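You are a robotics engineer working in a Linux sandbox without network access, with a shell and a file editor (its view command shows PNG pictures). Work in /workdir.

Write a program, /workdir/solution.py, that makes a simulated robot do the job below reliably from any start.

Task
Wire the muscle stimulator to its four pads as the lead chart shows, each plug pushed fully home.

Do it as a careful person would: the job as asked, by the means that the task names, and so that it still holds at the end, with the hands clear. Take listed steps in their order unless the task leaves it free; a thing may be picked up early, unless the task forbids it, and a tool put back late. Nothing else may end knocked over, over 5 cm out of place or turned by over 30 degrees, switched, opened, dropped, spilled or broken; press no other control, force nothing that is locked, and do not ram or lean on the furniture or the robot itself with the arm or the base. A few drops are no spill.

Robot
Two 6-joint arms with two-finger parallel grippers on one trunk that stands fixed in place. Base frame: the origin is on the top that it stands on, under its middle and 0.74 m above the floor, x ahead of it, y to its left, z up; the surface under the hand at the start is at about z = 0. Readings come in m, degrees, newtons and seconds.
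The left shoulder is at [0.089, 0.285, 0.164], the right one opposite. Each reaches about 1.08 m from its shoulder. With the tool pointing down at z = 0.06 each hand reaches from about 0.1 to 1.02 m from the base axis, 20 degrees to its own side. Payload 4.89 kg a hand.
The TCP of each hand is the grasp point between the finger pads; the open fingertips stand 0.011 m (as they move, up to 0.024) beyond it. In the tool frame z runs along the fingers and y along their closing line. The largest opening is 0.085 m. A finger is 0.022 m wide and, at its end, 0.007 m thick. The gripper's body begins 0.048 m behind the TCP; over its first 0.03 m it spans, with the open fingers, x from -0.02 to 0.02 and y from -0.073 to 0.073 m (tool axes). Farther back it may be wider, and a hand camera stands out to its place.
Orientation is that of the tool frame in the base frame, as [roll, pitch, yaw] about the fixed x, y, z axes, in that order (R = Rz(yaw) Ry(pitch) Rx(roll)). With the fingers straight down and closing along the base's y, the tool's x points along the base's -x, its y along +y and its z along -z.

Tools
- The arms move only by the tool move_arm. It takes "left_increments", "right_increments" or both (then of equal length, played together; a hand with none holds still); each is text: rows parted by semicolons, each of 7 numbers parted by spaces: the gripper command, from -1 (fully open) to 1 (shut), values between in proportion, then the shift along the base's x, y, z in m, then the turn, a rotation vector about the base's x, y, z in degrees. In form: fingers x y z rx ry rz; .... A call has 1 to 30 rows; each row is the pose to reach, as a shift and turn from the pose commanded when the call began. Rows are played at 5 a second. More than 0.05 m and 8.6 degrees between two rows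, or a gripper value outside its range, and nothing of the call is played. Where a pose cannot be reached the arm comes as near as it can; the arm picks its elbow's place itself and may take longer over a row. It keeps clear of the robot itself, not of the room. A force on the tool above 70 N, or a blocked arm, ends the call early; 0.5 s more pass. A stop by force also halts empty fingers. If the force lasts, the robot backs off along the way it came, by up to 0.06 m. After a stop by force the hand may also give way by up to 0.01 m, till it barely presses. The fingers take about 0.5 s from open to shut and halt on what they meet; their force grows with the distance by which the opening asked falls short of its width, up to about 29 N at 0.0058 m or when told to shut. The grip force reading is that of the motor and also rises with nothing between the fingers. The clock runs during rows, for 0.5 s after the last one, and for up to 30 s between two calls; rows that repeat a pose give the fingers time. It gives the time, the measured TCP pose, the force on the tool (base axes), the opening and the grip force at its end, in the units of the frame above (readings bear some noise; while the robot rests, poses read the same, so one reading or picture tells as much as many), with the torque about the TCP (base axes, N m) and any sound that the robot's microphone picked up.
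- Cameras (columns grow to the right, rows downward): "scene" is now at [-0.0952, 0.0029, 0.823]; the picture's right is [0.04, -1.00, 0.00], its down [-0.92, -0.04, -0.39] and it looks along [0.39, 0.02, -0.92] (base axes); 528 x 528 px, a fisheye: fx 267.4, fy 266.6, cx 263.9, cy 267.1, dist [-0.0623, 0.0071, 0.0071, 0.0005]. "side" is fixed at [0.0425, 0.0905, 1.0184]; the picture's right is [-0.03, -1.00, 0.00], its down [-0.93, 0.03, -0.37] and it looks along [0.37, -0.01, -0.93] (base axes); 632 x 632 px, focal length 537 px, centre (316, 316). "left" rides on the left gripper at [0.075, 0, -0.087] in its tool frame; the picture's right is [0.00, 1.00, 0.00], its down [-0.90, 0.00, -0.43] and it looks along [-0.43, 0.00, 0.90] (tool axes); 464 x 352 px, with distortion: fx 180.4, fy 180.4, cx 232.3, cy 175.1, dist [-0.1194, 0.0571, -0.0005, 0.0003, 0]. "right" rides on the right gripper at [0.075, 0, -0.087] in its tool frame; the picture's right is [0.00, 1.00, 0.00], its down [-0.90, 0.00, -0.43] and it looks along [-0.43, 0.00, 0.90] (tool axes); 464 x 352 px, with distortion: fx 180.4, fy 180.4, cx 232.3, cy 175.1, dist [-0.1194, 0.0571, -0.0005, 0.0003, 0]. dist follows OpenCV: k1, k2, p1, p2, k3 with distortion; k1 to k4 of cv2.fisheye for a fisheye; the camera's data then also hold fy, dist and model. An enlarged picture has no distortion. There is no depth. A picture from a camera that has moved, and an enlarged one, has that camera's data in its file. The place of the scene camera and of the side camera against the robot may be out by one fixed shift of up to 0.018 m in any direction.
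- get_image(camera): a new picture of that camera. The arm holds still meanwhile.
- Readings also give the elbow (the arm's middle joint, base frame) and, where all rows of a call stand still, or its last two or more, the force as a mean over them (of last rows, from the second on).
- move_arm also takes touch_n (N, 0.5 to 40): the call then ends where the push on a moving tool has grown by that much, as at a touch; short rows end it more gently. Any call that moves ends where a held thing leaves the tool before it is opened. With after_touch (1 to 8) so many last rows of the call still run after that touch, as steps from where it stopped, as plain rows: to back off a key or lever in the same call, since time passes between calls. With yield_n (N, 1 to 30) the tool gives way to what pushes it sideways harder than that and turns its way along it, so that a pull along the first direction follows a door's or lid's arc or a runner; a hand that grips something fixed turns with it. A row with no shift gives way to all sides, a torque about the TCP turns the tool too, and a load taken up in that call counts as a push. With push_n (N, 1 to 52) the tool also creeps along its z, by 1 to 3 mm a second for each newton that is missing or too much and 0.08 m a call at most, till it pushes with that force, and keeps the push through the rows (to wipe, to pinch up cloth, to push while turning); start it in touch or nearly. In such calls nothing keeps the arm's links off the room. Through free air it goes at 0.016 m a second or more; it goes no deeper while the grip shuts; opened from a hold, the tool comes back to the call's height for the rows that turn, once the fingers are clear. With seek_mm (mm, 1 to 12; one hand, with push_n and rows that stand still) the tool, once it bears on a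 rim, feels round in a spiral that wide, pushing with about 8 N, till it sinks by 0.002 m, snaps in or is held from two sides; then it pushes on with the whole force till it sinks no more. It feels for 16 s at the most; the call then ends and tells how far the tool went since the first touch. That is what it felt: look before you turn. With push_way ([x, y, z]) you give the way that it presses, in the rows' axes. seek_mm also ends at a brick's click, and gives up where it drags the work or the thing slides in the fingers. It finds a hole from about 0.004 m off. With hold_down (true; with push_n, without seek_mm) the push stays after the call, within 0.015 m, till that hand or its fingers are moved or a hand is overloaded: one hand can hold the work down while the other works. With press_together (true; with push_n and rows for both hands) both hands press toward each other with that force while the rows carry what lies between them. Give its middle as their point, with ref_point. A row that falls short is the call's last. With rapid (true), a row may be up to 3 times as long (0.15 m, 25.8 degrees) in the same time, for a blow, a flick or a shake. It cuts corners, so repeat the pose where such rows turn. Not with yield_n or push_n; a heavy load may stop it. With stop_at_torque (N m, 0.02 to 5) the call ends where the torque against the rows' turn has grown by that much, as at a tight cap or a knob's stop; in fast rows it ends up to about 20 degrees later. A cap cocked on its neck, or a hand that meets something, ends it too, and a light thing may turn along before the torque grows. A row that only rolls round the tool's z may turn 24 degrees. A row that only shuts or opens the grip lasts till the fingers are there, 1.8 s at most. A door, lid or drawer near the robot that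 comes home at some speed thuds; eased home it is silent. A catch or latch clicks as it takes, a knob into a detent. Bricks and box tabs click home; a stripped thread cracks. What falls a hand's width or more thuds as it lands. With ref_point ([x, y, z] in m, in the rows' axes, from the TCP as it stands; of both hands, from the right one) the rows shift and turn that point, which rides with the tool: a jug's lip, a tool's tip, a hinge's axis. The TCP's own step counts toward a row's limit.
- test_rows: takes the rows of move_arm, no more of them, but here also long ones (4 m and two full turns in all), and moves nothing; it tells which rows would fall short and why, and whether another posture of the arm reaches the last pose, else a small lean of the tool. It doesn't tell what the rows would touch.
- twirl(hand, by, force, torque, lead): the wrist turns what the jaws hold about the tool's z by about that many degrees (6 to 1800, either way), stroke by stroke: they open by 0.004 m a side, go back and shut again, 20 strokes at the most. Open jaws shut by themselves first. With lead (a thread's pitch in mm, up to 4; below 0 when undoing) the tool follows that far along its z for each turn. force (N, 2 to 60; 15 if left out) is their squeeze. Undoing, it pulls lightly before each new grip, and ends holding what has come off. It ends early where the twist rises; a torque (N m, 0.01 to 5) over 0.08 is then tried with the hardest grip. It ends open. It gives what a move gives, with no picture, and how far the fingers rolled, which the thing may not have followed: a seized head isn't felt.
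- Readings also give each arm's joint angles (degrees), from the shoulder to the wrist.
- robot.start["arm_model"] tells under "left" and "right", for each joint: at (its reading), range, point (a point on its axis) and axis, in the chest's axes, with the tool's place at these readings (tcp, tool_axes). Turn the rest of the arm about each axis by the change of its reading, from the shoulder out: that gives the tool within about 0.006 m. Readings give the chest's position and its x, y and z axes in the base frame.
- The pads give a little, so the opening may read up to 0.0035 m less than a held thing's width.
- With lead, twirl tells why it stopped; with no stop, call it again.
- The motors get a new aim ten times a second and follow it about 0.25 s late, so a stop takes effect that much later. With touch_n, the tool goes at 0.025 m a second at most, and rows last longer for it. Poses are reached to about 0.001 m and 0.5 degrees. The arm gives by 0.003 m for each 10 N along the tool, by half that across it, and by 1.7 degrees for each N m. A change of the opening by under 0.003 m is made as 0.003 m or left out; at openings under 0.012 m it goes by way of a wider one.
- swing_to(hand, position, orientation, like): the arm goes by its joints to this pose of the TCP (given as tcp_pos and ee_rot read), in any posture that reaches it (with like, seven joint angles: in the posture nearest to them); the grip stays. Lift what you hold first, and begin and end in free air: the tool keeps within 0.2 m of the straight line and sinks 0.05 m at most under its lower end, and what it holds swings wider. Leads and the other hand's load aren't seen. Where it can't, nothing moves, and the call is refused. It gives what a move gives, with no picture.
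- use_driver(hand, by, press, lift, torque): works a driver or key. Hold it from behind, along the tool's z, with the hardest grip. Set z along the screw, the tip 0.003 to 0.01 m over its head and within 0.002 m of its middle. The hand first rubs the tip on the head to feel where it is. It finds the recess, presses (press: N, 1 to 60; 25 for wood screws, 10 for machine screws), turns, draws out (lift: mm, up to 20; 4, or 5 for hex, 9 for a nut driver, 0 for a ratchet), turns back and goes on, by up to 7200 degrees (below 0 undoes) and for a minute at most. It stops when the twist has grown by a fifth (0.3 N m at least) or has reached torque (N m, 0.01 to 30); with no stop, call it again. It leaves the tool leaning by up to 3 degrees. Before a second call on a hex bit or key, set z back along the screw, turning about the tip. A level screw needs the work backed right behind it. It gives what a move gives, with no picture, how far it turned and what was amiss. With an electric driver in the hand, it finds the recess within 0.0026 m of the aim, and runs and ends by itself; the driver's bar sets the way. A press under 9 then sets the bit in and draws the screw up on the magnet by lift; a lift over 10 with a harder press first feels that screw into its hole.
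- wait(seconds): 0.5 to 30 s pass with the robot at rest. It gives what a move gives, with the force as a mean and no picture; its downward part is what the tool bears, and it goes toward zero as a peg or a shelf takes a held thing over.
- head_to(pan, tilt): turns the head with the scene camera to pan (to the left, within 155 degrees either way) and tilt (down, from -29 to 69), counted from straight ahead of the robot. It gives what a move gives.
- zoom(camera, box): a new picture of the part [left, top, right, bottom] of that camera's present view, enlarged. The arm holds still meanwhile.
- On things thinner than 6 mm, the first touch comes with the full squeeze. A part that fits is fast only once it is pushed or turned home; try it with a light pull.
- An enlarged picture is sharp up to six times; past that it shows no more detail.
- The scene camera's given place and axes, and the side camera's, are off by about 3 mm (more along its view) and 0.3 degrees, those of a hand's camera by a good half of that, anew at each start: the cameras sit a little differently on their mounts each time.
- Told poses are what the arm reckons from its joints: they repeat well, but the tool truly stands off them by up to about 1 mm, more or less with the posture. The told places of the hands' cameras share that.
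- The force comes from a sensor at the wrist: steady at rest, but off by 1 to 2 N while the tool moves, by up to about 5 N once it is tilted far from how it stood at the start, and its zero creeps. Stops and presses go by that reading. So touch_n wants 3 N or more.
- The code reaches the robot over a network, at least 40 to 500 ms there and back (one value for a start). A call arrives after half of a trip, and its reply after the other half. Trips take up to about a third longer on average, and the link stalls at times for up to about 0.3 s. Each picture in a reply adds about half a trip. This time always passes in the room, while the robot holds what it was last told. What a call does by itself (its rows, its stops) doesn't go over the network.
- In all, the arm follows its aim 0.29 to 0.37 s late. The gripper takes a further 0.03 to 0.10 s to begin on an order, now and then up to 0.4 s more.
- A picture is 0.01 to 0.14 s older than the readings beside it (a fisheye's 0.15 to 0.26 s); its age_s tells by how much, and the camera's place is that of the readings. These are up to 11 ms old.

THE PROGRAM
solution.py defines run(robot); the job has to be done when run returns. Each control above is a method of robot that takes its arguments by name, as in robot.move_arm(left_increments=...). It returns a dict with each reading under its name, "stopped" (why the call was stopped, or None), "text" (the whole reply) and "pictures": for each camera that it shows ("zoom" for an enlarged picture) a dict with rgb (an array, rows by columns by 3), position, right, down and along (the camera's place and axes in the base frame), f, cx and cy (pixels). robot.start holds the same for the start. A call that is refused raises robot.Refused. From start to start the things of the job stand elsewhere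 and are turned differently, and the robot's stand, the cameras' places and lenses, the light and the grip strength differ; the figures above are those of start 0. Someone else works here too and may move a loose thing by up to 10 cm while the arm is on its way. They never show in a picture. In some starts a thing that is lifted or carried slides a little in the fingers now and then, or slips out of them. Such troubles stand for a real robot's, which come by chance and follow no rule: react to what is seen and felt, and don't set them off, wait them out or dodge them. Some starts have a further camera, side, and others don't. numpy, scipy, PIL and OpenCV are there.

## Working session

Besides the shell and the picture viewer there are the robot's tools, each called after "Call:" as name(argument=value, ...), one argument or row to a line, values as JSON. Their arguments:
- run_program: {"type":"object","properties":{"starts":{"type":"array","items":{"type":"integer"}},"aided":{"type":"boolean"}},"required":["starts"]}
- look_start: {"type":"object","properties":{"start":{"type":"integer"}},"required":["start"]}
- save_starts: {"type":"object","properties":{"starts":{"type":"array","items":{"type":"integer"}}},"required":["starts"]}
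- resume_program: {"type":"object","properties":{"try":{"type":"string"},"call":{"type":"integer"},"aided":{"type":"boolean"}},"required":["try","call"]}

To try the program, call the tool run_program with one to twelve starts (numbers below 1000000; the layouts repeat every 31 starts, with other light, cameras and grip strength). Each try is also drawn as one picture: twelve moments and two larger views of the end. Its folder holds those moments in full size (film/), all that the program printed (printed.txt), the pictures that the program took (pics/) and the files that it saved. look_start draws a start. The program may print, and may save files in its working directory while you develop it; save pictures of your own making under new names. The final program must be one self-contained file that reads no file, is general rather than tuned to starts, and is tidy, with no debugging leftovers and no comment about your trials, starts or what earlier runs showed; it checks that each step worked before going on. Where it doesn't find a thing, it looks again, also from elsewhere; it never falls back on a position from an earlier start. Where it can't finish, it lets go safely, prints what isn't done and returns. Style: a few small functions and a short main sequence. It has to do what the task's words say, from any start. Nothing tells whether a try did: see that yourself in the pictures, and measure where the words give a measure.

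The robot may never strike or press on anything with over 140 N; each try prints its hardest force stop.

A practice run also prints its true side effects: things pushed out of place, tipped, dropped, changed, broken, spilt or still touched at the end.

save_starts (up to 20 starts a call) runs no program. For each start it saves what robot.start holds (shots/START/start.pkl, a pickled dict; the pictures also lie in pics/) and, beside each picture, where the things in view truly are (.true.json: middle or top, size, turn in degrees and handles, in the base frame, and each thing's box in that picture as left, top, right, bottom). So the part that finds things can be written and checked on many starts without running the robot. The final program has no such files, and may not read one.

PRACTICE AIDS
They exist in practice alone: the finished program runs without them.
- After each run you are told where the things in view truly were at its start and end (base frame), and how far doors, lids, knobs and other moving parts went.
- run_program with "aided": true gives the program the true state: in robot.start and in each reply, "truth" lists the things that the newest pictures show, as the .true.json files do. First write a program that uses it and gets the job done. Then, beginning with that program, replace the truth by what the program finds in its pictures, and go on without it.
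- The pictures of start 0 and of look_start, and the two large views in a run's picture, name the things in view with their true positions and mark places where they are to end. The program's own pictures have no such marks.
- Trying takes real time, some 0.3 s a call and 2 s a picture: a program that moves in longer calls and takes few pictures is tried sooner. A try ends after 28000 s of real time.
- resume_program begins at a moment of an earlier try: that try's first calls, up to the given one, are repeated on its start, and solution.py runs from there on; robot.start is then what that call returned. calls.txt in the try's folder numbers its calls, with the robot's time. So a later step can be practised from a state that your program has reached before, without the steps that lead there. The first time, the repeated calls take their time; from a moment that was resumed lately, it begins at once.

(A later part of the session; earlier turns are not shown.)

```bash
cd /workdir && cat src/p4_plugs.py
```

```text
# ---------------------------------------------------------------- taking a plug

GAPE = 0.026
LEANS = {'pad': (48, 42, 55, 36), 'output': (7, 16, -5, -12, -20)}


def tool_axes(way, across, lean):
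    """Tool axes with the fingers leaning from 'across' toward 'way', and the camera on that side."""
    way, side, across = plug_axes(way, across).T
    z = np.sin(np.radians(lean)) * way + np.cos(np.radians(lean)) * across
    return np.c_[np.cross(side, z), side, z]


def grasp_pose(spot, lean, behind, height):
    """TCP pose with the pads' lowest corner at this height, this far behind a spot on the table."""
    R = tool_axes(heading(spot[3]), -UP, lean)
    corner = at_height(spot[:2], height) - behind * heading(spot[3])
    return corner - R @ [-PAD_HALF * np.sign(lean), 0, FINGERTIP], R


def plug_grasp(plug, lean):
    """TCP pose that takes a lying plug by the rear part of its body."""
    rise, slope = PLUG_RADIUS - 0.0004, np.radians(abs(lean))
    span = min(rise / np.tan(slope), 2 * PAD_HALF * np.cos(slope)) - rise * np.tan(slope)
    return grasp_pose(plug, lean, 0.006 + max(-lean / 2000, 0) + np.sign(lean) * span / 2, 0.0004)


def planned_hold(lean):
    """The middle and the axis, in the tool frame, of a plug taken with this lean."""
    p, R = plug_grasp(np.zeros(4), lean)
    return (PLUG_RADIUS * UP - p) @ R, X @ R


def in_base(pose, hold):
    return pose[0] + pose[1] @ hold[0], pose[1] @ hold[1]


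def backed(pose, distance):
    return shifted(pose, -distance * pose[1][:, 2])


def grasp_room(scene, hand, colour, grasp, opening, own):
    """The least gap round the hand as it comes down on a lead, leaving out that lead within this half width."""
    gaps = [room(scene, hand, *(backed(grasp, distance) for distance in (0, 0.045, 0.09)))]
    for other, marks in scene.marks.items():
        x, y, z = ((at_height(marks, 0.003) - grasp[0]) @ grasp[1]).T
        apart = np.max([abs(x) - PAD_HALF, abs(y) - opening / 2 - 0.007, z - FINGERTIP], 0)
        gaps.append(0.004 + 3 * apart[(abs(y) > own) | (other != colour)].min(initial=1))
    return min(gaps)


def plug_room(scene, lead, plug, hand, lean, own=0.011):
    return grasp_room(scene, hand, lead.colour, plug_grasp(plug, lean), GAPE, own)


def usable_grips(scene, lead, end):
    """(cost, hand, lean of the fingers) for each way in which this end can be put in, the best first."""
    grips = []
    for hand, (rank, lean) in product(MIRROR, enumerate(LEANS[end])):
        if choice := choose_across(scene, lead, end, hand, planned_hold(lean), -0.001):
            grips.append((0.001 * rank + choice[1] + 0.005 * lead.grips_tried.count((end, hand, lean)), hand, lean))
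    if not grips:
        raise Trouble(f'its {end} is out of reach')
    return sorted(grips)


def setbacks_at(lead, spot):
    return sum(near(spot, [other], 0.025) for other in lead.setbacks)


def lies_well(scene, lead, end):
    """Whether a loose lead lies near this end's hole, under nothing and with nothing tall in between."""
    marks, hole = scene.marks[lead.colour], scene.hole(lead, end)[0]
    if len(scene.plugs[lead.colour]) < 2 or not near(np.array(scene.plugs[lead.colour]), [hole], 0.47).all():
        return False
    tall = np.vstack([scene.clutter, footprint(scene.poses['output'], CASE)[:, :2]]) if end == 'pad' else scene.clutter
    return lead.moved or not (pinned_by(scene, lead) or near(np.linspace(marks[::10], hole[:2], 20), tall, 0.012).any())


def choose_plug(scene, lead, grips):
    """(plug, end, hand, lean) for the lead's next plug, such that a loose second one can be taken after it; or None."""
    plugs = scene.plugs[lead.colour]
    end = scene.first_end(lead, np.mean(plugs, 0)) if plugs else None
    if not end or not lead.seated and not lies_well(scene, lead, end):
        return None

    def gap(option):
        plug, _, hand, lean = option
        second = [max(plug_room(scene, lead, other, *grip[1:], 1) for grip in grips[later])
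                  for other in plugs for later in grips if other is not plug and later != end]
        return min([plug_room(scene, lead, plug, hand, lean)] + [max(gap, 0.003) if lead.moved else gap for gap in second])
    return best_of([(cost + distance_to(plug, [scene.hole(lead, end)[0]]) / 1000 + 0.004 * setbacks_at(lead, plug),
                     (plug, end, hand, lean))
                    for plug in plugs for cost, hand, lean in grips[end] if setbacks_at(lead, plug) < 2], gap)


def sight(arm, colour, spot, z, finder):
    """Of the poses that the finder picks out in the hand camera's view, the one most like this spot."""
    step = 0.001
    xy = grid(spot[:2] - 0.06, spot[:2] + 0.06, step)
    view = top_view([arm.look(at_height(spot[:2], z), 2.2)], at_height(xy, z))
    found = [other for other in finder(lead_mask(view, colour, step), xy, step, spot[3] + np.arange(-30, 31, 3))
             if near(other, [spot], 0.03)]
    if not found:
        raise Trouble(f'the {colour} lead is not where it was')
    return min(found, key=lambda other: np.linalg.norm(other[:2] - spot[:2]) + abs(other[3] - spot[3]) / 2000)


def come_down(arm, scene, grasp):
    """Lower the open fingers to a grasp on the table, feeling for anything beneath them."""
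    if clearance(scene, arm.hand, grasp) < -0.012:
        raise Trouble('there is no room for the hand')
    arm.go(shifted(backed(grasp, 0.012), 0.01 * UP), 0.03)
    arm.play(straight(arm.told, grasp, 0.004), touch_n=6)
    if np.linalg.norm(arm.pose[0] - grasp[0]) > 0.0028:
        raise Trouble('something lies in the way of the fingers')


def pick_plug(arm, scene, colour, plug, lean):
    """Pick a plug off the table; gives its middle and axis in the tool frame."""
    arm.opening = GAPE
    travel(arm, scene, backed(plug_grasp(plug, lean), 0.09))
    plug = sight(arm, colour, plug, PLUG_RADIUS, find_plugs)
    come_down(arm, scene, plug_grasp(plug, lean))
    middle = at_height(plug[:2], PLUG_RADIUS)
    middle, axis = fit_plug(arm.look(middle, 4.5), colour, middle, heading(plug[3]), (0.003, 0.003, 0.003, 5, 3))
    sag = turn(Y, 0.5 + lean / 20)  # The weight of the cord turns the plug a little in the fingers.
    hold = (middle - arm.pose[0]) @ arm.pose[1] * [1, 0, 1], sag @ unit(axis @ arm.pose[1] * [1, 0, 1])
    DEBUG.append(('hold', *hold))
    arm.take()
    arm.go(shifted(arm.told, 0.08 * UP), 0.02)
    return check_hold(arm, colour, hold)


def check_hold(arm, colour, hold):
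    """How the plug sits in the fingers now."""
    if not 0.009 < arm.width < 0.0135:
        raise Trouble(f'the {colour} plug is not in the fingers')
    pic = arm.look(in_base(arm.pose, hold)[0] + 0.003 * arm.pose[1] @ hold[1], 4.5)
    hold = hold[0] * [1, 0, 1] + finger_middle(pic, arm.pose, arm.width) * Y, hold[1]
    middle, axis = in_base(arm.pose, hold)
    slid = (fit_plug(pic, colour, middle, axis, (0.004, 0.001, 0.0002, 0.1, 0.1))[0] - middle) @ axis
    return hold[0] + slid * hold[1], hold[1]


def let_go(arm, opening=GAPE):
    arm.grip(opening)
    arm.taken_at, clear = None, backed(arm.told, 0.04)
    arm.play(straight(arm.told, clear, 0.02) + straight(clear, shifted(clear, 0.06 * UP), 0.03))


# ---------------------------------------------------------------- plugging in

MISSES = (0, 0), (0, 1.6), (0, -1.6), (1.5, 0), (-1.5, 0), (0, 3.2), (0, -3.2)


def entry_pose(hold, hole, way, across, depth):
    """TCP pose that puts the held pin's tip this deep into a hole, with the fingers leaning to 'across'."""
    R = plug_axes(way, across) @ plug_axes(hold[1], UP).T
    return hole + (depth - PIN - BODY / 2) * way - R @ hold[0], R


def viewpoints(hold, end, hole, way, across):
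    """Poses from which the hand camera takes in the whole thing, and from which it aims."""
    pose = entry_pose(hold, hole, way, across, 0)
    if end == 'pad':
        return shifted(pose, 0.13 * UP - 0.06 * across), shifted(pose, 0.04 * UP)
    return shifted(pose, 0.05 * way + 0.06 * UP - 0.08 * across), shifted(pose, 0.025 * way + 0.068 * UP)


def stretch(hand, pose):
    """The share of its length that the arm needs for a pose."""
    q = inverse(hand, pose)
    return 9 if q is None else np.cos(np.radians(q[2] / 2))


def brace_options(scene, hand):
    """Costs and poses for pressing on the stimulator with this hand, and the balls that then cover its arm."""
    if hand not in scene.braces:
        found = []
        for v, side, lean, yaw in product((-0.075, 0, 0.075), range(-120, 121, 30), (15, 35, 55, 68), (-90, 0, 90, 180)):
            R = turn(heading(side + 90), lean) @ tool_axes(heading(yaw), -UP, 0)
            pose = placed(scene.poses['output'], [0.025, v, CASE_TOP + 0.02]) - FINGERTIP * R[:, 2], R
            if stretch(hand, pose) < 0.97 and clearance(scene, hand, pose, alone=True) > 0.006:
                found.append((lean / 10000, pose, arm_balls(hand, inverse(hand, pose))))
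        scene.braces[hand] = found
    return scene.braces[hand]


def arm_gaps(options, hand, poses):
    """For each of the other arm's options, the room that it leaves this one at these poses."""
    if not options or any(inverse(hand, pose) is None for pose in poses):
        return np.array([-1])
    ours = np.vstack([arm_balls(hand, inverse(hand, pose)) for pose in poses])
    return gaps_between(np.vstack([balls for *_, balls in options]), ours).reshape(len(options), -1).min(1) - ARMS_APART


def choose_across(scene, lead, end, hand, hold, least=-0.008):
    """The way that the fingers lean to at the hole, and its cost; None if they have no room there."""
    hole, way = scene.hole(lead, end)
    if end == 'pad':
        options = [(abs(a - 90) / 30000, heading(a) * MIRROR[hand]) for a in range(-90, 270, 15)]
    else:
        options = [(a ** 2 / 400000, turn(way, a) @ -UP) for a in range(-55, 56, 5)]

    def gap(option):
        poses = [entry_pose(hold, hole, way, option[0], depth) for depth in (-0.012, PIN)]
        views = viewpoints(hold, end, hole, way, option[0])
        free = min(room(scene, hand, *poses, *views), *((0.985 - stretch(hand, pose)) / 3 for pose in (*poses, *views)))
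        if end == 'pad' or free < least:
            return free
        return min(free, arm_gaps(brace_options(scene, OTHER[hand]), hand, poses).max() / 2)
    choice = best_of([(cost, (across, cost)) for cost, across in options], gap, 0.008, least)
    return choice and (choice[0], choice[1] + max(0.008 - gap(choice), 0))


def locate(scene, end, pic):
    """Find the board or the stimulator again in a picture; True if it is about where it was."""
    before = scene.poses[end]
    pose = find_flat([pic], end, before[:2] - 0.12, before[:2] + 0.12, before[3] + np.arange(-30, 31, 3), 0.3)
    if pose is None:
        raise Trouble(f'the {THINGS[end]} is not where it was')
    still = np.linalg.norm(pose[:2] - before[:2]) < 0.03 and abs(pose[3] - before[3]) < 10
    scene.poses[end] = fit_flat(pic, end, pose) if still else pose
    scene.map_obstacles()
    return still


def carry(arm, scene, lead, end, hold):
    """Bring the held plug over its hole and find the thing again there; gives the way the fingers lean to."""
    for _ in range(3):
        choice = choose_across(scene, lead, end, arm.hand, hold)
        if choice is None:
            raise Trouble('there is no room to put its plug in')
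        goal, via, anchor = viewpoints(hold, end, *scene.hole(lead, end), choice[0])[0], [], None
        if lead.seated and arm.taken_at is not None and np.linalg.norm(goal[0] - arm.told[0]) > 0.2:
            anchor = scene.hole(lead, *lead.seated)[0]
            tops = [(at_height(anchor[:2], z), goal[1]) for z in (0.38, 0.34, 0.3, 0.26, 0.22)]
            via = [top for top in tops if clearance(scene, arm.hand, top) > 0][:1]
        travel(arm, scene, goal, via, 0.035, anchor=anchor)
        if locate(scene, end, arm.look(placed(scene.poses[end], 0.04 * UP), 1.25)):
            better = choose_across(scene, lead, end, arm.hand, hold) if end == 'output' else None
            return (better if better and better[0] @ choice[0] > 0.9 else choice)[0]
    raise Trouble(f'the {THINGS[end]} does not keep still')


def depth_of(arm, hold, hole, way):
    middle, axis = in_base(arm.pose, hold)
    return (middle + (BODY / 2 + PIN) * axis - hole) @ way


def take_aim(arm, scene, lead, end, hold, across):
    """Measure the thing from close by; gives its hole and the way in."""
    hole, way = scene.hole(lead, end)
    arm.go(viewpoints(hold, end, hole, way, across)[1], 0.03)
    middle = hole if end == 'pad' else placed(scene.poses[end], [0.01, 0, CASE_TOP])
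    scene.poses[end] = fit_flat(arm.look(middle, 2 if end == 'pad' else 1.5), end, scene.poses[end])
    return scene.hole(lead, end)


def brace(scene, hand, way):
    """Set the other hand over the stimulator, clear of this one; gives the force that it has to press with.

    The farther it stands beside the line of the push, the harder it has to press.
    """
    arm, at = scene.arms[OTHER[hand]], scene.arms[hand].pose
    options, braces = [], brace_options(scene, arm.hand)
    for (cost, pose, _), gap in zip(braces, arm_gaps(braces, hand, [at, shifted(at, 0.01 * way)])):
        aside = abs(np.cross(backed(pose, -FINGERTIP)[0] - at[0], way)[2])
        options.append((cost + aside ** 2, (pose, gap, aside)))
    for _ in range(4):
        choice = best_of(options, lambda option: min(option[1], 0.015 + clearance(scene, arm.hand, backed(option[0], 0.06))),
                         0.025, -0.012)
        if choice is None:
            break
        arm.opening = 0.012
        try:
            travel(arm, scene, backed(choice[0], 0.06))
        except Trouble:
            options = [pair for pair in options if angle_of(pair[1][0][1] @ choice[0][1].T) > 35]
            continue
        arm.bracing = True
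        arm.play(straight(arm.told, choice[0], 0.02))
        return min(32 + 130 * choice[2], 50)
    raise Trouble('there is no room to hold the stimulator')


def bear_down(arm, force):
    """Press on the stimulator's top and keep pressing."""
    arm.play([arm.told] * 8, push_n=force, push_way=[0, 0, -1], hold_down=True)
    if arm.force[2] < force / 2:
        raise Trouble(f'the {arm.hand} hand does not bear on the stimulator')


def ease_off(arm):
    """Take the hand off the stimulator; the arm has given way by as much as it pressed."""
    arm.play(straight(arm.told, shifted(arm.told, (0.0006 * max(arm.force[2], 0) + 0.004) * UP), 0.01))
    arm.play(straight(arm.told, backed(arm.told, 0.06), 0.03))
    arm.bracing = False


def cord_in_gap(arm, hold, hole):
    """Whether a cord lies between a held plug and the pad below it, as thick in the picture as it would be there."""
    pic, step = arm.look(hole + 0.008 * UP, 4), 0.0002
    middle, axis = in_base(arm.pose, hold)
    gap = (hole - middle) @ axis - BODY / 2
    v, w = np.moveaxis(grid((-0.014, -0.008), (0.014, gap + 0.008), step), -1, 0)
    view = top_view([pic], hole + v[..., None] * arm.pose[1][:, 1] + w[..., None] * UP)
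    for colour in HUES:
        mask = cv2.morphologyEx(np.uint8(tint(view, colour) > 0.4), cv2.MORPH_CLOSE, disc(0.0012, step))
        thick, bulky = (cv2.morphologyEx(mask, cv2.MORPH_OPEN, disc(width, step)) for width in (0.0024, 0.0046))
        cord = (thick > cv2.dilate(bulky, disc(0.002, step))) & inside(v, w, (-0.0065, 0.0065, 0, gap - 0.001))
        DEBUG.append(('gap', colour, round(cord.sum() * step ** 2 * 1e6, 1)))
        if cord.sum() * step ** 2 > 7e-6:
            return True
    return False


def shed_cords(arm, scene, hold, hole, across):
    """Bring the pin down to a pad with no cord under the plug: where one gets there, sweep in from a side instead."""
    low = entry_pose(hold, hole, -UP, across, -0.0015)
    sides = [0.025 * turn(UP, a) @ across for a in (0, 180, 90, -90)]
    for side in [side for side in sides if room(scene, arm.hand, shifted(low, side), shifted(low, -side)) > -0.003] + [0 * UP]:
        if not cord_in_gap(arm, hold, hole):
            return
        corners = [arm.told] + [shifted(low, by) for by in (0.05 * UP, 0.05 * UP + side, side, -side, -0.003 * -UP)]
        arm.follow([pose for a, b in zip(corners, corners[1:]) for pose in straight(a, b, 0.0125) + [b]])


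def find_hole(arm, hold, hole, way, across, force):
    """Try the pin lightly at and round the aim; True once it enters."""
    for miss in MISSES:
        aim = hole + plug_axes(way, across)[:, 1:] @ miss / 1000
        arm.follow([entry_pose(hold, aim, way, across, -0.0025)])
        arm.play(straight(arm.told, entry_pose(hold, aim, way, across, 0.007), 0.001), touch_n=force)
        DEBUG.append(('peck', miss, round(float(depth_of(arm, hold, hole, way)) * 1e3, 1), hold))
        if depth_of(arm, hold, hole, way) > 0.0027:
            return True
        arm.follow([entry_pose(hold, aim, way, across, -0.005)])
    return False


def push_home(scene, arm, end, hold, hole, way):
    """Push the entered plug home and let go; where it binds, a new grip lets it set itself straight."""
    weight = brace(scene, arm.hand, way) if end == 'output' else None
    for again, force in enumerate((17, 25, 32)):
        if again:
            arm.grip(0.017)
            arm.grip(0)
        if weight:
            bear_down(scene.arms[OTHER[arm.hand]], weight)
        left = max(PIN - depth_of(arm, hold, hole, way), 0.002)
        arm.play(straight(arm.told, shifted(arm.told, (left + 0.009) * way), 0.0016), touch_n=force)
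        if abs(arm.force @ way) > 6:
            arm.play([shifted(arm.pose, -0.0005 * way)])
        DEBUG.append(('pushed', round(float(depth_of(arm, hold, hole, way)) * 1e3, 1), (in_base(arm.pose, hold)[0] + BODY / 2 * in_base(arm.pose, hold)[1] - hole) @ plug_axes(way, arm.pose[1][:, 2]) * 1e3))
        if depth_of(arm, hold, hole, way) > PIN - 0.001:
            break
    let_go(arm)


def plug_in(scene, lead, plug, end, hand, lean):
    """Pick up a plug and put it into this end's hole."""
    arm = scene.arms[hand]
    lead.grips_tried.append((end, hand, lean))
    hold = pick_plug(arm, scene, lead.colour, plug, lean)
    across = carry(arm, scene, lead, end, hold)
    for force in (6, 9):
        hole, way = take_aim(arm, scene, lead, end, hold, across)
        hold = check_hold(arm, lead.colour, hold)
        before = entry_pose(hold, hole, way, across, -0.012 if end == 'output' else -0.005)
        above = shifted(before, (0.068 if end == 'output' else 0.02) * UP)
        arm.follow(straight(arm.told, above, 0.03) + straight(above, before, 0.025))
        if end == 'pad':
            shed_cords(arm, scene, hold, hole, across)
        if find_hole(arm, hold, hole, way, across, force):
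            lead.seated[end], arm.taken_at = (hand, hold), None
            return push_home(scene, arm, end, hold, hole, way)
        arm.follow([before] + straight(before, above, 0.025))
    raise Trouble(f'the {lead.colour} plug does not enter its hole')


def push_again(scene, lead, end):
    """Take hold of a plug that stands out of its hole, and push it home."""
    hand, hold = lead.seated[end]
    arm = scene.arms[hand]
    arm.opening = GAPE
    lead.setbacks.append(scene.hole(lead, end)[0][:2])
    across = carry(arm, scene, lead, end, hold)
    hole, way = take_aim(arm, scene, lead, end, hold, across)
    grasp = entry_pose(hold, hole, way, across, PIN - lead.gaps[end])
    arm.go(backed(grasp, 0.04), 0.03)
    arm.go(grasp, 0.005, touch_n=8)
    arm.grip(0)
    if not 0.009 < arm.width < 0.0165:
        raise Trouble(f'the {lead.colour} plug is not in the fingers')
    push_home(scene, arm, end, hold, hole, way)
```

```bash
cd /workdir && cat src/p5_cords.py src/p6_main.py; cat devtail.py
```

```text
# ---------------------------------------------------------------- moving things out of the way

PINCH = 0.02
FEET = [(SHOULDER * mirror * [1, 1, 0], 0.075) for mirror in MIRROR.values()] + [(0.02 * X, 0.045)]


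def pinch_pose(spot, flip, lean, height=0.0):
    return grasp_pose(spot + [0, 0, 0, flip], lean, 0, height)


def is_plug(scene, lead, spot):
    return any(spot is plug for plug in scene.plugs[lead.colour])


def tip_pose(case, hand, stance, height):
    """TCP pose with one tip of the shut fingers this high over the stimulator's end on this hand's side."""
    side, (twist, lean, roll) = -MIRROR[hand][1], stance
    inward = heading(case[3] - side * 90)
    R = turn(inward, roll) @ turn(np.cross(inward, UP), lean) @ tool_axes(heading(case[3] + twist), -UP, 0)
    tip = R @ [-PAD_HALF * np.sign(R[2, 0].round(2)), -0.007 * np.sign(R[2, 1]), FINGERTIP]
    return placed(case, [0, side * (CASE[3] - 0.01), CASE_TOP + height]) - tip, R


def tip_options(scene, hand):
    """Costs and stances for tipping the stimulator with this hand, and the balls that then cover its arm."""
    found = []
    for stance in product((0, 180), (20, 35, 50), (0, -25, 25)):
        pose = tip_pose(scene.poses['output'], hand, stance, 0.02)
        if min(clearance(scene, hand, shifted(pose, z * UP), alone=True) for z in (0, 0.08)) > 0.002:
            found.append(((stance[1] + abs(stance[2])) / 5000, stance, arm_balls(hand, inverse(hand, pose))))
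    return found


def lifting(hand, grasp, height=0.35):
    """Poses that draw the fingers back from a pinch, then raise them upright and clear of the arm's own base."""
    clear, top, base = backed(grasp, 0.09), at_height(grasp[0][:2], height), SHOULDER * MIRROR[hand]
    top[0] = max(top[0], base[0] + np.sqrt(max(0.27 ** 2 - (top[1] - base[1]) ** 2, 0)))
    upright = tool_axes(np.cross(UP, grasp[1][:, 1]), -UP, 0)
    return straight(grasp, clear, 0.03) + straight(clear, (top, upright), 0.03)


def choose_pinch(scene, lead, places, tipper=None):
    """(hand, spot, stance, step) for taking a lead at one of the (cost, spot, step) places, with room for that step.

    With no step, the lead is to be lifted. If a hand has to tip the stimulator meanwhile, the other one takes the lead and leaves it room.
    """
    hands, tips = ([OTHER[tipper]], tip_options(scene, tipper)) if tipper else (MIRROR, [])
    stances = list(product((0, 180), (0, -20, 20), (0, -20, 20, -35, 35)))
    options = [(cost + (abs(lean) + abs(twist)) / 4000 + 0.004 * (spot[1] * MIRROR[hand][1] > 0.15)
                + 0.02 * setbacks_at(lead, spot), (hand, spot, (flip + twist, lean), step))
               for (cost, spot, step), hand, (flip, twist, lean) in product(places, hands, stances)]

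    def gap(option):
        hand, spot, stance, step = option
        grasp, widths = pinch_pose(spot, *stance), (GAPE, 0.011) if is_plug(scene, lead, spot) else (PINCH, 0.006)
        least = grasp_room(scene, hand, lead.colour, grasp, *widths)
        if least <= -0.002:
            return least
        onward = lifting(hand, grasp)[::-3] if step is None else [shifted(grasp, step)]
        return min(least, room(scene, hand, *onward), 0.008 + arm_gaps(tips, hand, [grasp, *onward]).max() if tipper else 1)
    choice = best_of(options, gap, least=-0.002)
    if choice is None:
        raise Trouble('there is no room to take it')
    return choice


def pinch(arm, scene, lead, spot, stance):
    """Take a lead between the fingertips."""
    arm.opening = GAPE if is_plug(scene, lead, spot) else PINCH
    travel(arm, scene, backed(pinch_pose(spot, *stance), 0.09))
    if is_plug(scene, lead, spot):
        spot = sight(arm, lead.colour, spot, PLUG_RADIUS, find_plugs)
    else:
        spot = sight(arm, lead.colour, spot, 0.0015, lambda *view: find_cord(*view, 0.003))
    come_down(arm, scene, pinch_pose(spot, *stance, -0.001))
    arm.take()
    if not 0.0012 < arm.width < 0.0135:
        raise Trouble('it is not in the fingers')
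    arm.play([shifted(arm.told, 0.005 * UP)])


def pinned_by(scene, lead):
    """The end ('pad', 'output') whose thing may stand on the cord of a lead that lies as it was found; or None."""
    if lead.moved or lead.seated:
        return None
    hidden = scene.cover('output')
    onward = [(spot[:3] + t * heading(spot[3]))[:2] for spot in scene.cords[lead.colour] if near(spot, hidden, 0.025)
              for t in np.linspace(-0.12, 0.12, 25)]
    marks, case = scene.marks[lead.colour], hidden if lead.snags else footprint(scene.poses['output'], CASE)
    if near(np.vstack([marks, *onward]), case, 0.008).any():
        return 'output'
    return 'pad' if near(marks, footprint(scene.poses['pad'], BOARD), 0.008).any() else None


def choose_lift(scene, lead):
    """(hand, spot, stance, place of the nearest loose plug) for lifting a lead.

    It is best taken mid-cord, but close to a loose plug if it is half wired or has to be drawn from under something.
    """
    marks, plugs, pinned = scene.marks[lead.colour], scene.plugs[lead.colour], pinned_by(scene, lead)
    if not len(marks):
        raise Trouble('it is not in view')
    farthest = distance_to(marks, scene.hole(lead, *lead.seated)[:1]).argmax() if lead.seated else marks[:, 0].argmin()
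    ends, places = [placed(plug, 0.005 * X)[:2] for plug in plugs] or [marks[farthest]], []
    for spot in scene.cords[lead.colour] + plugs:
        hang = distance_to(spot, ends)
        if not pinned:
            places.append((abs(hang - (0.09 if lead.seated else CORD / 2)) / 5, spot, None))
        elif hang < 0.13:
            places.append(((abs(hang - 0.04) + abs(spot[1] - scene.poses[pinned][1])) / 5, spot, None))
    tipper = 'right' if marks[:, 1].mean() > scene.poses['output'][1] else 'left'
    hand, spot, stance, _ = choose_pinch(scene, lead, places, tipper if pinned == 'output' else None)
    return hand, spot, stance, min(ends, key=lambda end: distance_to(spot, [end]))


def free_places(scene, lead, length):
    """(cost, place) pairs: free places for the plugs of a lead whose cord is laid out along the place's heading."""
    hard = np.vstack([scene.clutter] + [ring(foot, radius, 24)[0][:, :2] for foot, radius in FEET]
                     + [footprint(scene.poses[end], box)[:, :2] for end, (box, _) in SHAPES.items()])
    soft = np.vstack([marks for colour, marks in scene.marks.items() if colour != lead.colour])
    xy, yaws = grid((0.14, -0.34), (0.56, 0.9), 0.025).reshape(-1, 2), np.arange(-120, 121, 15)
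    holes = [scene.hole(lead, next(iter(lead.seated), None) or scene.first_end(lead, spot))[0][:2] for spot in xy]
    far, costs = np.linalg.norm(xy - holes, axis=1), []
    for yaw in yaws:
        line = xy[:, None] + np.linspace(-0.035, length + 0.02, 10)[:, None] * heading(yaw)[:2]
        gaps = [distance_to(line, points, 0.1) for points in (hard, soft)]
        plugs, cord = np.minimum(*gaps)[:, :3].min(1), gaps[0].min(1)
        surveyed = inside(line[..., 0], line[..., 1], (0.07, 0.64, -0.46, min(scene.wall, 1) - 0.05)).all(1)
        costs.append(np.where((plugs > 0.025) & (cord > 0.015) & (far < 0.42) & surveyed, 0, np.inf)
                     + np.maximum(0.075 - plugs, 0) + np.maximum(0.06 - cord, 0) / 2 + np.maximum(far - 0.25, 0) / 10
                     + np.maximum(0.04 - gaps[1], 0).mean(1) / 3 + abs(yaw) / 30000)
    return sorted([(row[k], np.r_[spot, 0, yaws[k]]) for spot, row in zip(xy, np.transpose(costs))
                   for k in row.argsort()[:5:2] if row[k] < np.inf], key=lambda pair: pair[0])


def takeable(scene, place, grips):
    """The share of the plugs that one of these grips could take, of those that come to lie about at this place."""
    plugs = [place + [*aside * heading(place[3] + 90), 180 + twist] for aside, twist in product((-0.03, 0.03), (-30, 30))]
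    return np.mean([any(all(clearance(scene, hand, backed(plug_grasp(plug, lean), distance)) > 0.003 for distance in (0, 0.09))
                        for _, hand, lean in grips) for plug in plugs])


def landings(scene, lead, grips, start, length):
    """(cost, place) pairs: free places, not far from the start, where the lead's plugs could well be taken."""
    found = []
    for cost, place in free_places(scene, lead, length):
        if len(found) > 40 and cost > sorted(pair[0] for pair in found)[20]:
            break
        shares = {end: takeable(scene, place, choices) for end, choices in grips.items()}
        if shares[scene.first_end(lead, place)]:
            found.append((cost + 0.04 * sum(1 - share for share in shares.values()) + distance_to(place, [start]) / 60, place))
    return found


def laying(drop):
    """The hand's way, from the place where a hanging plug is set down, that lays out the cord above it."""
    if drop < 0.35:
        return np.array([[0, 0, drop + 0.04], [drop + 0.02, 0, 0.034]])
    return np.array([[0, 0.03, drop + 0.04], [0.22, 0.03, drop - 0.18], [0.22, -0.03, drop - 0.23], [CORD - drop, -0.03, 0.036]])


def plan_carry(scene, lead, grips, hand, spot, stance, plug):
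    """How high to lift a pinched cord, and poses that then carry it and lay it out where its plugs can be taken."""
    hang, grasp = min(distance_to(spot, [plug]), CORD / 2), pinch_pose(spot, *stance)
    drop = hang if lead.seated else CORD - hang
    tops = [lifting(hand, grasp, z)[-1] for z in (min(drop + 0.21, 0.62), min(drop + 0.15, 0.54), 0.35)]
    top = next((pose for pose in tops if clearance(scene, hand, pose) > 0), tops[-1])
    anchors, steps = [scene.hole(lead, end)[0] for end in lead.seated], laying(drop)
    facing = 180 * int((plug - spot[:2]) @ heading(spot[3] + stance[0])[:2] > 0)
    sides = {90: 0, -90: 0} if hang > 0.15 else {facing: 0, facing - 45: 0.003, facing + 45: 0.003, 90: 0.01, -90: 0.01}

    def poses(option):
        place, side = option
        R = tool_axes(heading(place[3] + side), -UP, 0)
        corners = [top] + [(p, R) for p in placed(place, [[*steps[0, :2], min(top[0][2], 0.54)], *steps])]
        return [pose for a, b in zip(corners, corners[1:]) for pose in straight(a, b, 0.025)]

    def gap(option):
        path = poses(option)
        slack = [CORD - hang - 0.04 - np.linalg.norm(pose[0] - anchor) for pose in path for anchor in anchors]
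        return min([room(scene, hand, *path[::-2]), *slack])
    options = landings(scene, lead, grips, spot, steps[:, 0].max())
    choice = best_of([(cost + sides[side], (place, side)) for cost, place in options for side in sides], gap)
    if choice is None:
        raise Trouble('there is no free place for it')
    DEBUG.append(('landing', choice, hang))
    return top[0][2], poses(choice)


def tip_up(arm, scene, stroke):
    """Bear on the stimulator's end on this arm's side and draw it outward, so that its other end comes up."""
    options, lifter = tip_options(scene, arm.hand), scene.arms[OTHER[arm.hand]]
    gaps = arm_gaps(options, lifter.hand, [lifter.pose, *lifting(lifter.hand, lifter.pose)[::-3]])
    choice = best_of([(cost, (stance, gap)) for (cost, stance, _), gap in zip(options, gaps)], lambda option: option[1],
                     least=-0.012)
    if choice is None:
        raise Trouble('there is no room to tip the stimulator off it')
    arm.opening = 0
    travel(arm, scene, tip_pose(scene.poses['output'], arm.hand, choice[0], 0.1), least=-0.012)
    with suppress(Trouble):  # The other hand may hide it.
        locate(scene, 'output', arm.look(placed(scene.poses['output'], 0.04 * UP), 1.25))
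    arm.bracing, drag = True, -stroke * MIRROR[arm.hand][1] * heading(scene.poses['output'][3] + 90)
    arm.go(tip_pose(scene.poses['output'], arm.hand, choice[0], 0.02), 0.02)
    bear_down(arm, 52)
    arm.play(straight(arm.told, shifted(arm.told, drag), 0.002))
    return drag


def move_lead(scene, lead, hand, spot, stance, height, path):
    """Lift a lead, feeling whether it snags, and carry it to where its plugs can be taken."""
    arm, helper, tries = scene.arms[hand], scene.arms[OTHER[hand]], min(lead.snags, 2)
    pinned = pinned_by(scene, lead) == 'output'
    pinch(arm, scene, lead, spot, stance)
    drag = tip_up(helper, scene, 0.02 + 0.003 * tries) if pinned else None
    feel = {'touch_n': 5 + tries} if pinned or tries or is_plug(scene, lead, spot) else {}
    free = arm.play(lifting(hand, arm.told, height), 6, **feel)
    if not free:
        lead.snags += 1
        arm.play(straight(arm.told, shifted(arm.taken_at, 0.015 * UP), 0.02), touch_n=6)
        let_go(arm, GAPE)
    if pinned:
        helper.play(straight(helper.told, shifted(helper.told, -0.75 * drag), 0.002))
        ease_off(helper)
        park(helper, scene)
    if not free:
        raise Trouble('it does not come up freely')
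    arm.follow(straight(arm.told, path[0], 0.025) + path[1:])
    lead.moved = True
    let_go(arm, GAPE)


def foot_touched(scene, lead):
    """The foot of the robot that a lead lies against or very close to, or None."""
    for foot, radius in FEET:
        if near(scene.marks[lead.colour], scene.shadow(np.linspace(foot, foot + 0.1 * UP, 6)), radius + 0.022).sum() > 5:
            return foot
    return None


def choose_tug(scene, lead):
    """(hand, spot, stance, step) for drawing a lead's cord away from the robot's foot."""
    foot, marks = foot_touched(scene, lead), scene.marks[lead.colour]
    closest = marks[distance_to(marks, [foot]).argmin()]
    return choose_pinch(scene, lead, [
        (distance_to(spot, [closest]) / 5 + abs(veer) / 10000, spot,
         turn(UP, veer) @ unit(spot[:3] - foot) * 0.07 + 0.015 * UP)
        for spot, veer in product(scene.cords[lead.colour], (0, -40, 40)) if near(spot, [closest], 0.17)])


def tug_cord(scene, lead, hand, spot, stance, step):
    """Draw a wired cord aside, gently enough to leave its plugs in."""
    arm = scene.arms[hand]
    lead.setbacks.append(spot[:2])
    pinch(arm, scene, lead, spot, stance)
    arm.play(straight(arm.told, shifted(arm.told, step), 0.01), touch_n=4)
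    let_go(arm, PINCH)


def plan_slide(scene):
    """(hand, pose, stroke) for sliding the stimulator back a little, if no hand fits between it and the robot."""
    case = scene.poses['output']
    way, blockers = heading(case[3]), np.vstack([at_height(scene.clutter, 0), footprint(scene.poses['pad'], BOARD)])
    u, v, _ = ((blockers - case[:3]) @ turn(UP, case[3])).T
    stroke = min(0.245 - distance_to(placed(case, SOCKETS), [foot for foot, _ in FEET]).min(),
                 scene.first.poses['output'][0] + 0.033 - case[0],
                 u[inside(u, v, (CASE[1], 1, CASE[2], CASE[3]))].min(initial=1) - CASE[1] - 0.005)
    if stroke < 0.018:
        return None
    options = []
    for hand, lean, aside, before in product(MIRROR, (12, 5), range(-60, 61, 10), (0.03, 0.022)):
        R = tool_axes(way, turn(way, aside) @ -UP, lean)
        pose = placed(case, [CASE[0] - before, 0, 0.028]) - R @ [PAD_HALF, 0, FINGERTIP], R
        options.append((abs(aside) / 20000 - lean / 3000 - before / 2, (hand, pose, stroke)))
    return best_of(options, lambda option: room(scene, option[0], option[1], backed(option[1], 0.06)), least=-0.005)


def slide_back(scene, _, hand, pose, stroke):
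    """Feel for the stimulator's front with shut fingers, and push it back by this stroke."""
    arm, way = scene.arms[hand], heading(scene.poses['output'][3])
    arm.opening = 0
    travel(arm, scene, backed(pose, 0.06), least=-0.01)
    arm.go(pose, 0.02, touch_n=6)
    if arm.play(straight(arm.told, shifted(arm.told, 0.06 * way), 0.003), touch_n=4):
        raise Trouble('the stimulator is not where it was')
    arm.go(shifted(arm.told, (stroke + 0.002) * (way + 0.1 * UP)), 0.003, touch_n=35)


# ---------------------------------------------------------------- the job

MOST_STEPS = 40


def open_work(scene):
    """The leads that need work, the most urgent first; once all are wired, those that lie against the robot."""
    def urgency(lead):
        marks = scene.marks[lead.colour]
        in_the_way = near(marks, footprint(scene.poses['output'], (-0.18, -0.05, -0.11, 0.11)), 0.005).sum() > 50
        left = not len(marks) or marks[:, 1].mean() > scene.poses['pad'][1] + 0.1
        return (len(lead.setbacks) // 3, not lead.seated, not lead.moved, not pinned_by(scene, lead), not in_the_way,
                left, lead.output)
    return sorted([lead for lead in scene.leads if lead.undone()]
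                  or [lead for lead in scene.leads if foot_touched(scene, lead) is not None], key=urgency)


def plan_step(scene, lead):
    """What to do next for a lead: the place that is concerned, the action and its further arguments."""
    if not lead.undone():
        choice = choose_tug(scene, lead)
        return choice[1], tug_cord, choice
    case, loose = scene.poses['output'], [end for end in THINGS if end not in lead.seated]
    for end in lead.undone():
        if end in lead.seated and setbacks_at(lead, scene.hole(lead, end)[0]) < 4:
            return scene.hole(lead, end)[0], push_again, [end]
    if not loose:
        raise Trouble('its plug does not go home')
    if not setbacks_at(lead, case) and (choice := plan_slide(scene)):
        return case, slide_back, choice
    grips = {end: usable_grips(scene, lead, end) for end in loose}
    if choice := choose_plug(scene, lead, grips):
        return choice[0], plug_in, choice
    hand, spot, stance, plug = choose_lift(scene, lead)
    DEBUG.append(('pinch', hand, spot, stance, plug, pinned_by(scene, lead)))
    return spot, move_lead, (hand, spot, stance, *plan_carry(scene, lead, grips, hand, spot, stance, plug))


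def put_back(arm, scene):
    arm.play(straight(arm.told, shifted(arm.told, 0.03 * UP), 0.02))
    travel(arm, scene, shifted(arm.taken_at, 0.04 * UP), step=0.03)
    arm.play(straight(arm.told, shifted(arm.taken_at, 0.003 * UP), 0.005), touch_n=6)


def withdraw(scene):
    """Put back what a hand still holds, lift the hands clear and park both arms."""
    arms = sorted(scene.arms.values(), key=lambda arm: not arm.bracing)
    for arm in arms:
        if arm.taken_at is not None and arm.width > 0.001:
            with suppress(Trouble):
                put_back(arm, scene)
        if arm.bracing:
            ease_off(arm)
        elif arm.opening == 0 or arm.pose[0][2] < 0.1:
            let_go(arm)
    for arm in arms + arms:
        if abs(arm.q - PARK).max() > 3:
            with suppress(Trouble):
                park(arm, scene)


def calibrate(head, scene):
    """Correct the head camera's place by where a hand camera sees the board."""
    head.calibrated, lead = True, scene.leads[0]
    _, hand, lean = usable_grips(scene, lead, 'pad')[0]
    try:
        carry(scene.arms[hand], scene, lead, 'pad', planned_hold(lean))
    finally:
        withdraw(scene)
    board = scene.poses['pad']
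    if locate(scene, 'pad', head.look(footprint(board, 1.25 * np.array(BOARD)))):
        head.correct(at_height(board[:2], 0) - scene.poses['pad'][:3])
        DEBUG.append(('shift', head.shift))


def take_step(scene):
    """Do one step for the most urgent lead that allows one."""
    for lead in open_work(scene):
        try:
            place, action, arguments = plan_step(scene, lead)
        except Trouble as trouble:
            print(f'{lead.colour} lead: {trouble}')
            continue
        DEBUG.append(('work', lead.colour, lead.undone(), action.__name__, place, arguments[1:] if action is plug_in else arguments[2:] if action in (slide_back, tug_cord) else ''))
        try:
            action(scene, lead, *arguments)
        except Trouble as trouble:
            print(f'{lead.colour} lead: {trouble}')
            lead.setbacks.append(place[:2])
        return withdraw(scene)
    raise Trouble('no lead can be worked on')


def clear_the_view(arms):
    """Raise the arms that are not parked, then swing them to where they park."""
    arms = [arm for arm in arms.values() if abs(arm.q - PARK).max() > 3]
    for arm in arms:
        arm.opening = GAPE
        arm.play(swung(arm.hand, arm.q, np.r_[arm.q[0], PARK[1:]], 0.045))
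    for arm in arms:
        arm.play(swung(arm.hand, arm.q, PARK, 0.045))


def report(leads):
    """Print what is left undone."""
    ends = [f'the {lead.colour} lead into {f"pad {lead.letter}" if end == "pad" else f"output {lead.output + 1}"}'
            for lead in leads for end in lead.undone()]
    print('Not done:', ', '.join(ends) or ('a cord still lies against the robot' if leads else 'none of the wiring'))


def run(robot):
    arms, head, leads = {hand: Arm(robot, hand) for hand in MIRROR}, Head(robot), []
    pans = [0, 15, -15, 30, 0, 8]
    head.aim(pans.pop(0))
    for _ in range(MOST_STEPS):
        try:
            clear_the_view(arms)
            leads = leads or read_wiring(head)
            scene = survey(head, arms, leads)
            if not head.calibrated:
                calibrate(head, scene)
            elif open_work(scene):
                take_step(scene)
            else:
                return
        except Trouble as trouble:
            print(trouble)
            if not pans:
                break
            head.aim(pans.pop(0))
    report(leads)


# ---- dev wrapper
import pickle, time, sys
np.set_printoptions(precision=4, suppress=True, linewidth=220)
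_LOG = open('log.txt', 'w', buffering=1)
class _D(list):
    def append(self, x): print('   ', x, file=_LOG)
DEBUG = _D()
class _Spy:
    def __init__(s, r): s.r, s.start, s.Refused, s.n, s.calls, s.last, s.t0 = r, r.start, r.Refused, 0, 0, r.start, time.time()
    def __getattr__(s, name):
        def call(**kw):
            out = getattr(s.r, name)(**kw); s.calls += 1
            f = sys._getframe(1); who = []
            while f and len(who) < 4:
                if f.f_code.co_name not in ('play', 'follow', 'go', '<listcomp>', 'call', '<lambda>'): who.append(f.f_code.co_name)
                f = f.f_back
            who = '<'.join(who[:3])
            if name == 'move_arm':
                s.last = out; h = 'left' if 'left_increments' in kw else 'right'
                print(s.calls, f"t{out['t']:.0f}", who, h[0], np.array(out[h+'_tcp_pos']), np.round(out[h+'_ee_rot']).astype(int).tolist(), 'F', out[h+'_wrist_force'], 'w', out[h+'_width'], out[h+'_finger_force'], ('oF '+str(out[OTHER[h]+'_wrist_force'])) if np.abs(out[OTHER[h]+'_wrist_force']).max()>4 else '', [l for l in out['text'].split('\n') if 'sound' in l or 'click' in l or 'thud' in l or 'hear' in l or 'hardest' in l] or '', (out['stopped'] or '')[:90].replace('stopped in ','').replace('the force on the tool changed by as much as was asked','TOUCH'), file=_LOG)
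            elif name == 'zoom':
                pic = out['pictures']['zoom']; s.n += 1
                pickle.dump({'pic': pic, 'who': who, 'cam': kw['camera'], 'truth': out.get('truth'), 'read': {k: v for k, v in s.last.items() if k not in ('pictures', 'truth', 'arm_model')}}, open(f'z{s.n:03d}.pkl', 'wb'))
                print(s.calls, f'z{s.n:03d}', who, kw['camera'], f'real {time.time()-s.t0:.0f}', file=_LOG)
            return out
        return call
_run = globals().get('trial') or run
_print = print
def print(*a, **k):
    _print(*a, **k)
    if 'file' not in k:
        _print('##', *a, file=_LOG); _N.append(1)
        if len(_N) > 14 and _run is _real: raise SystemExit
_N, _real = [], run
def run(robot):
    with suppress(SystemExit): _run(_Spy(robot))
```

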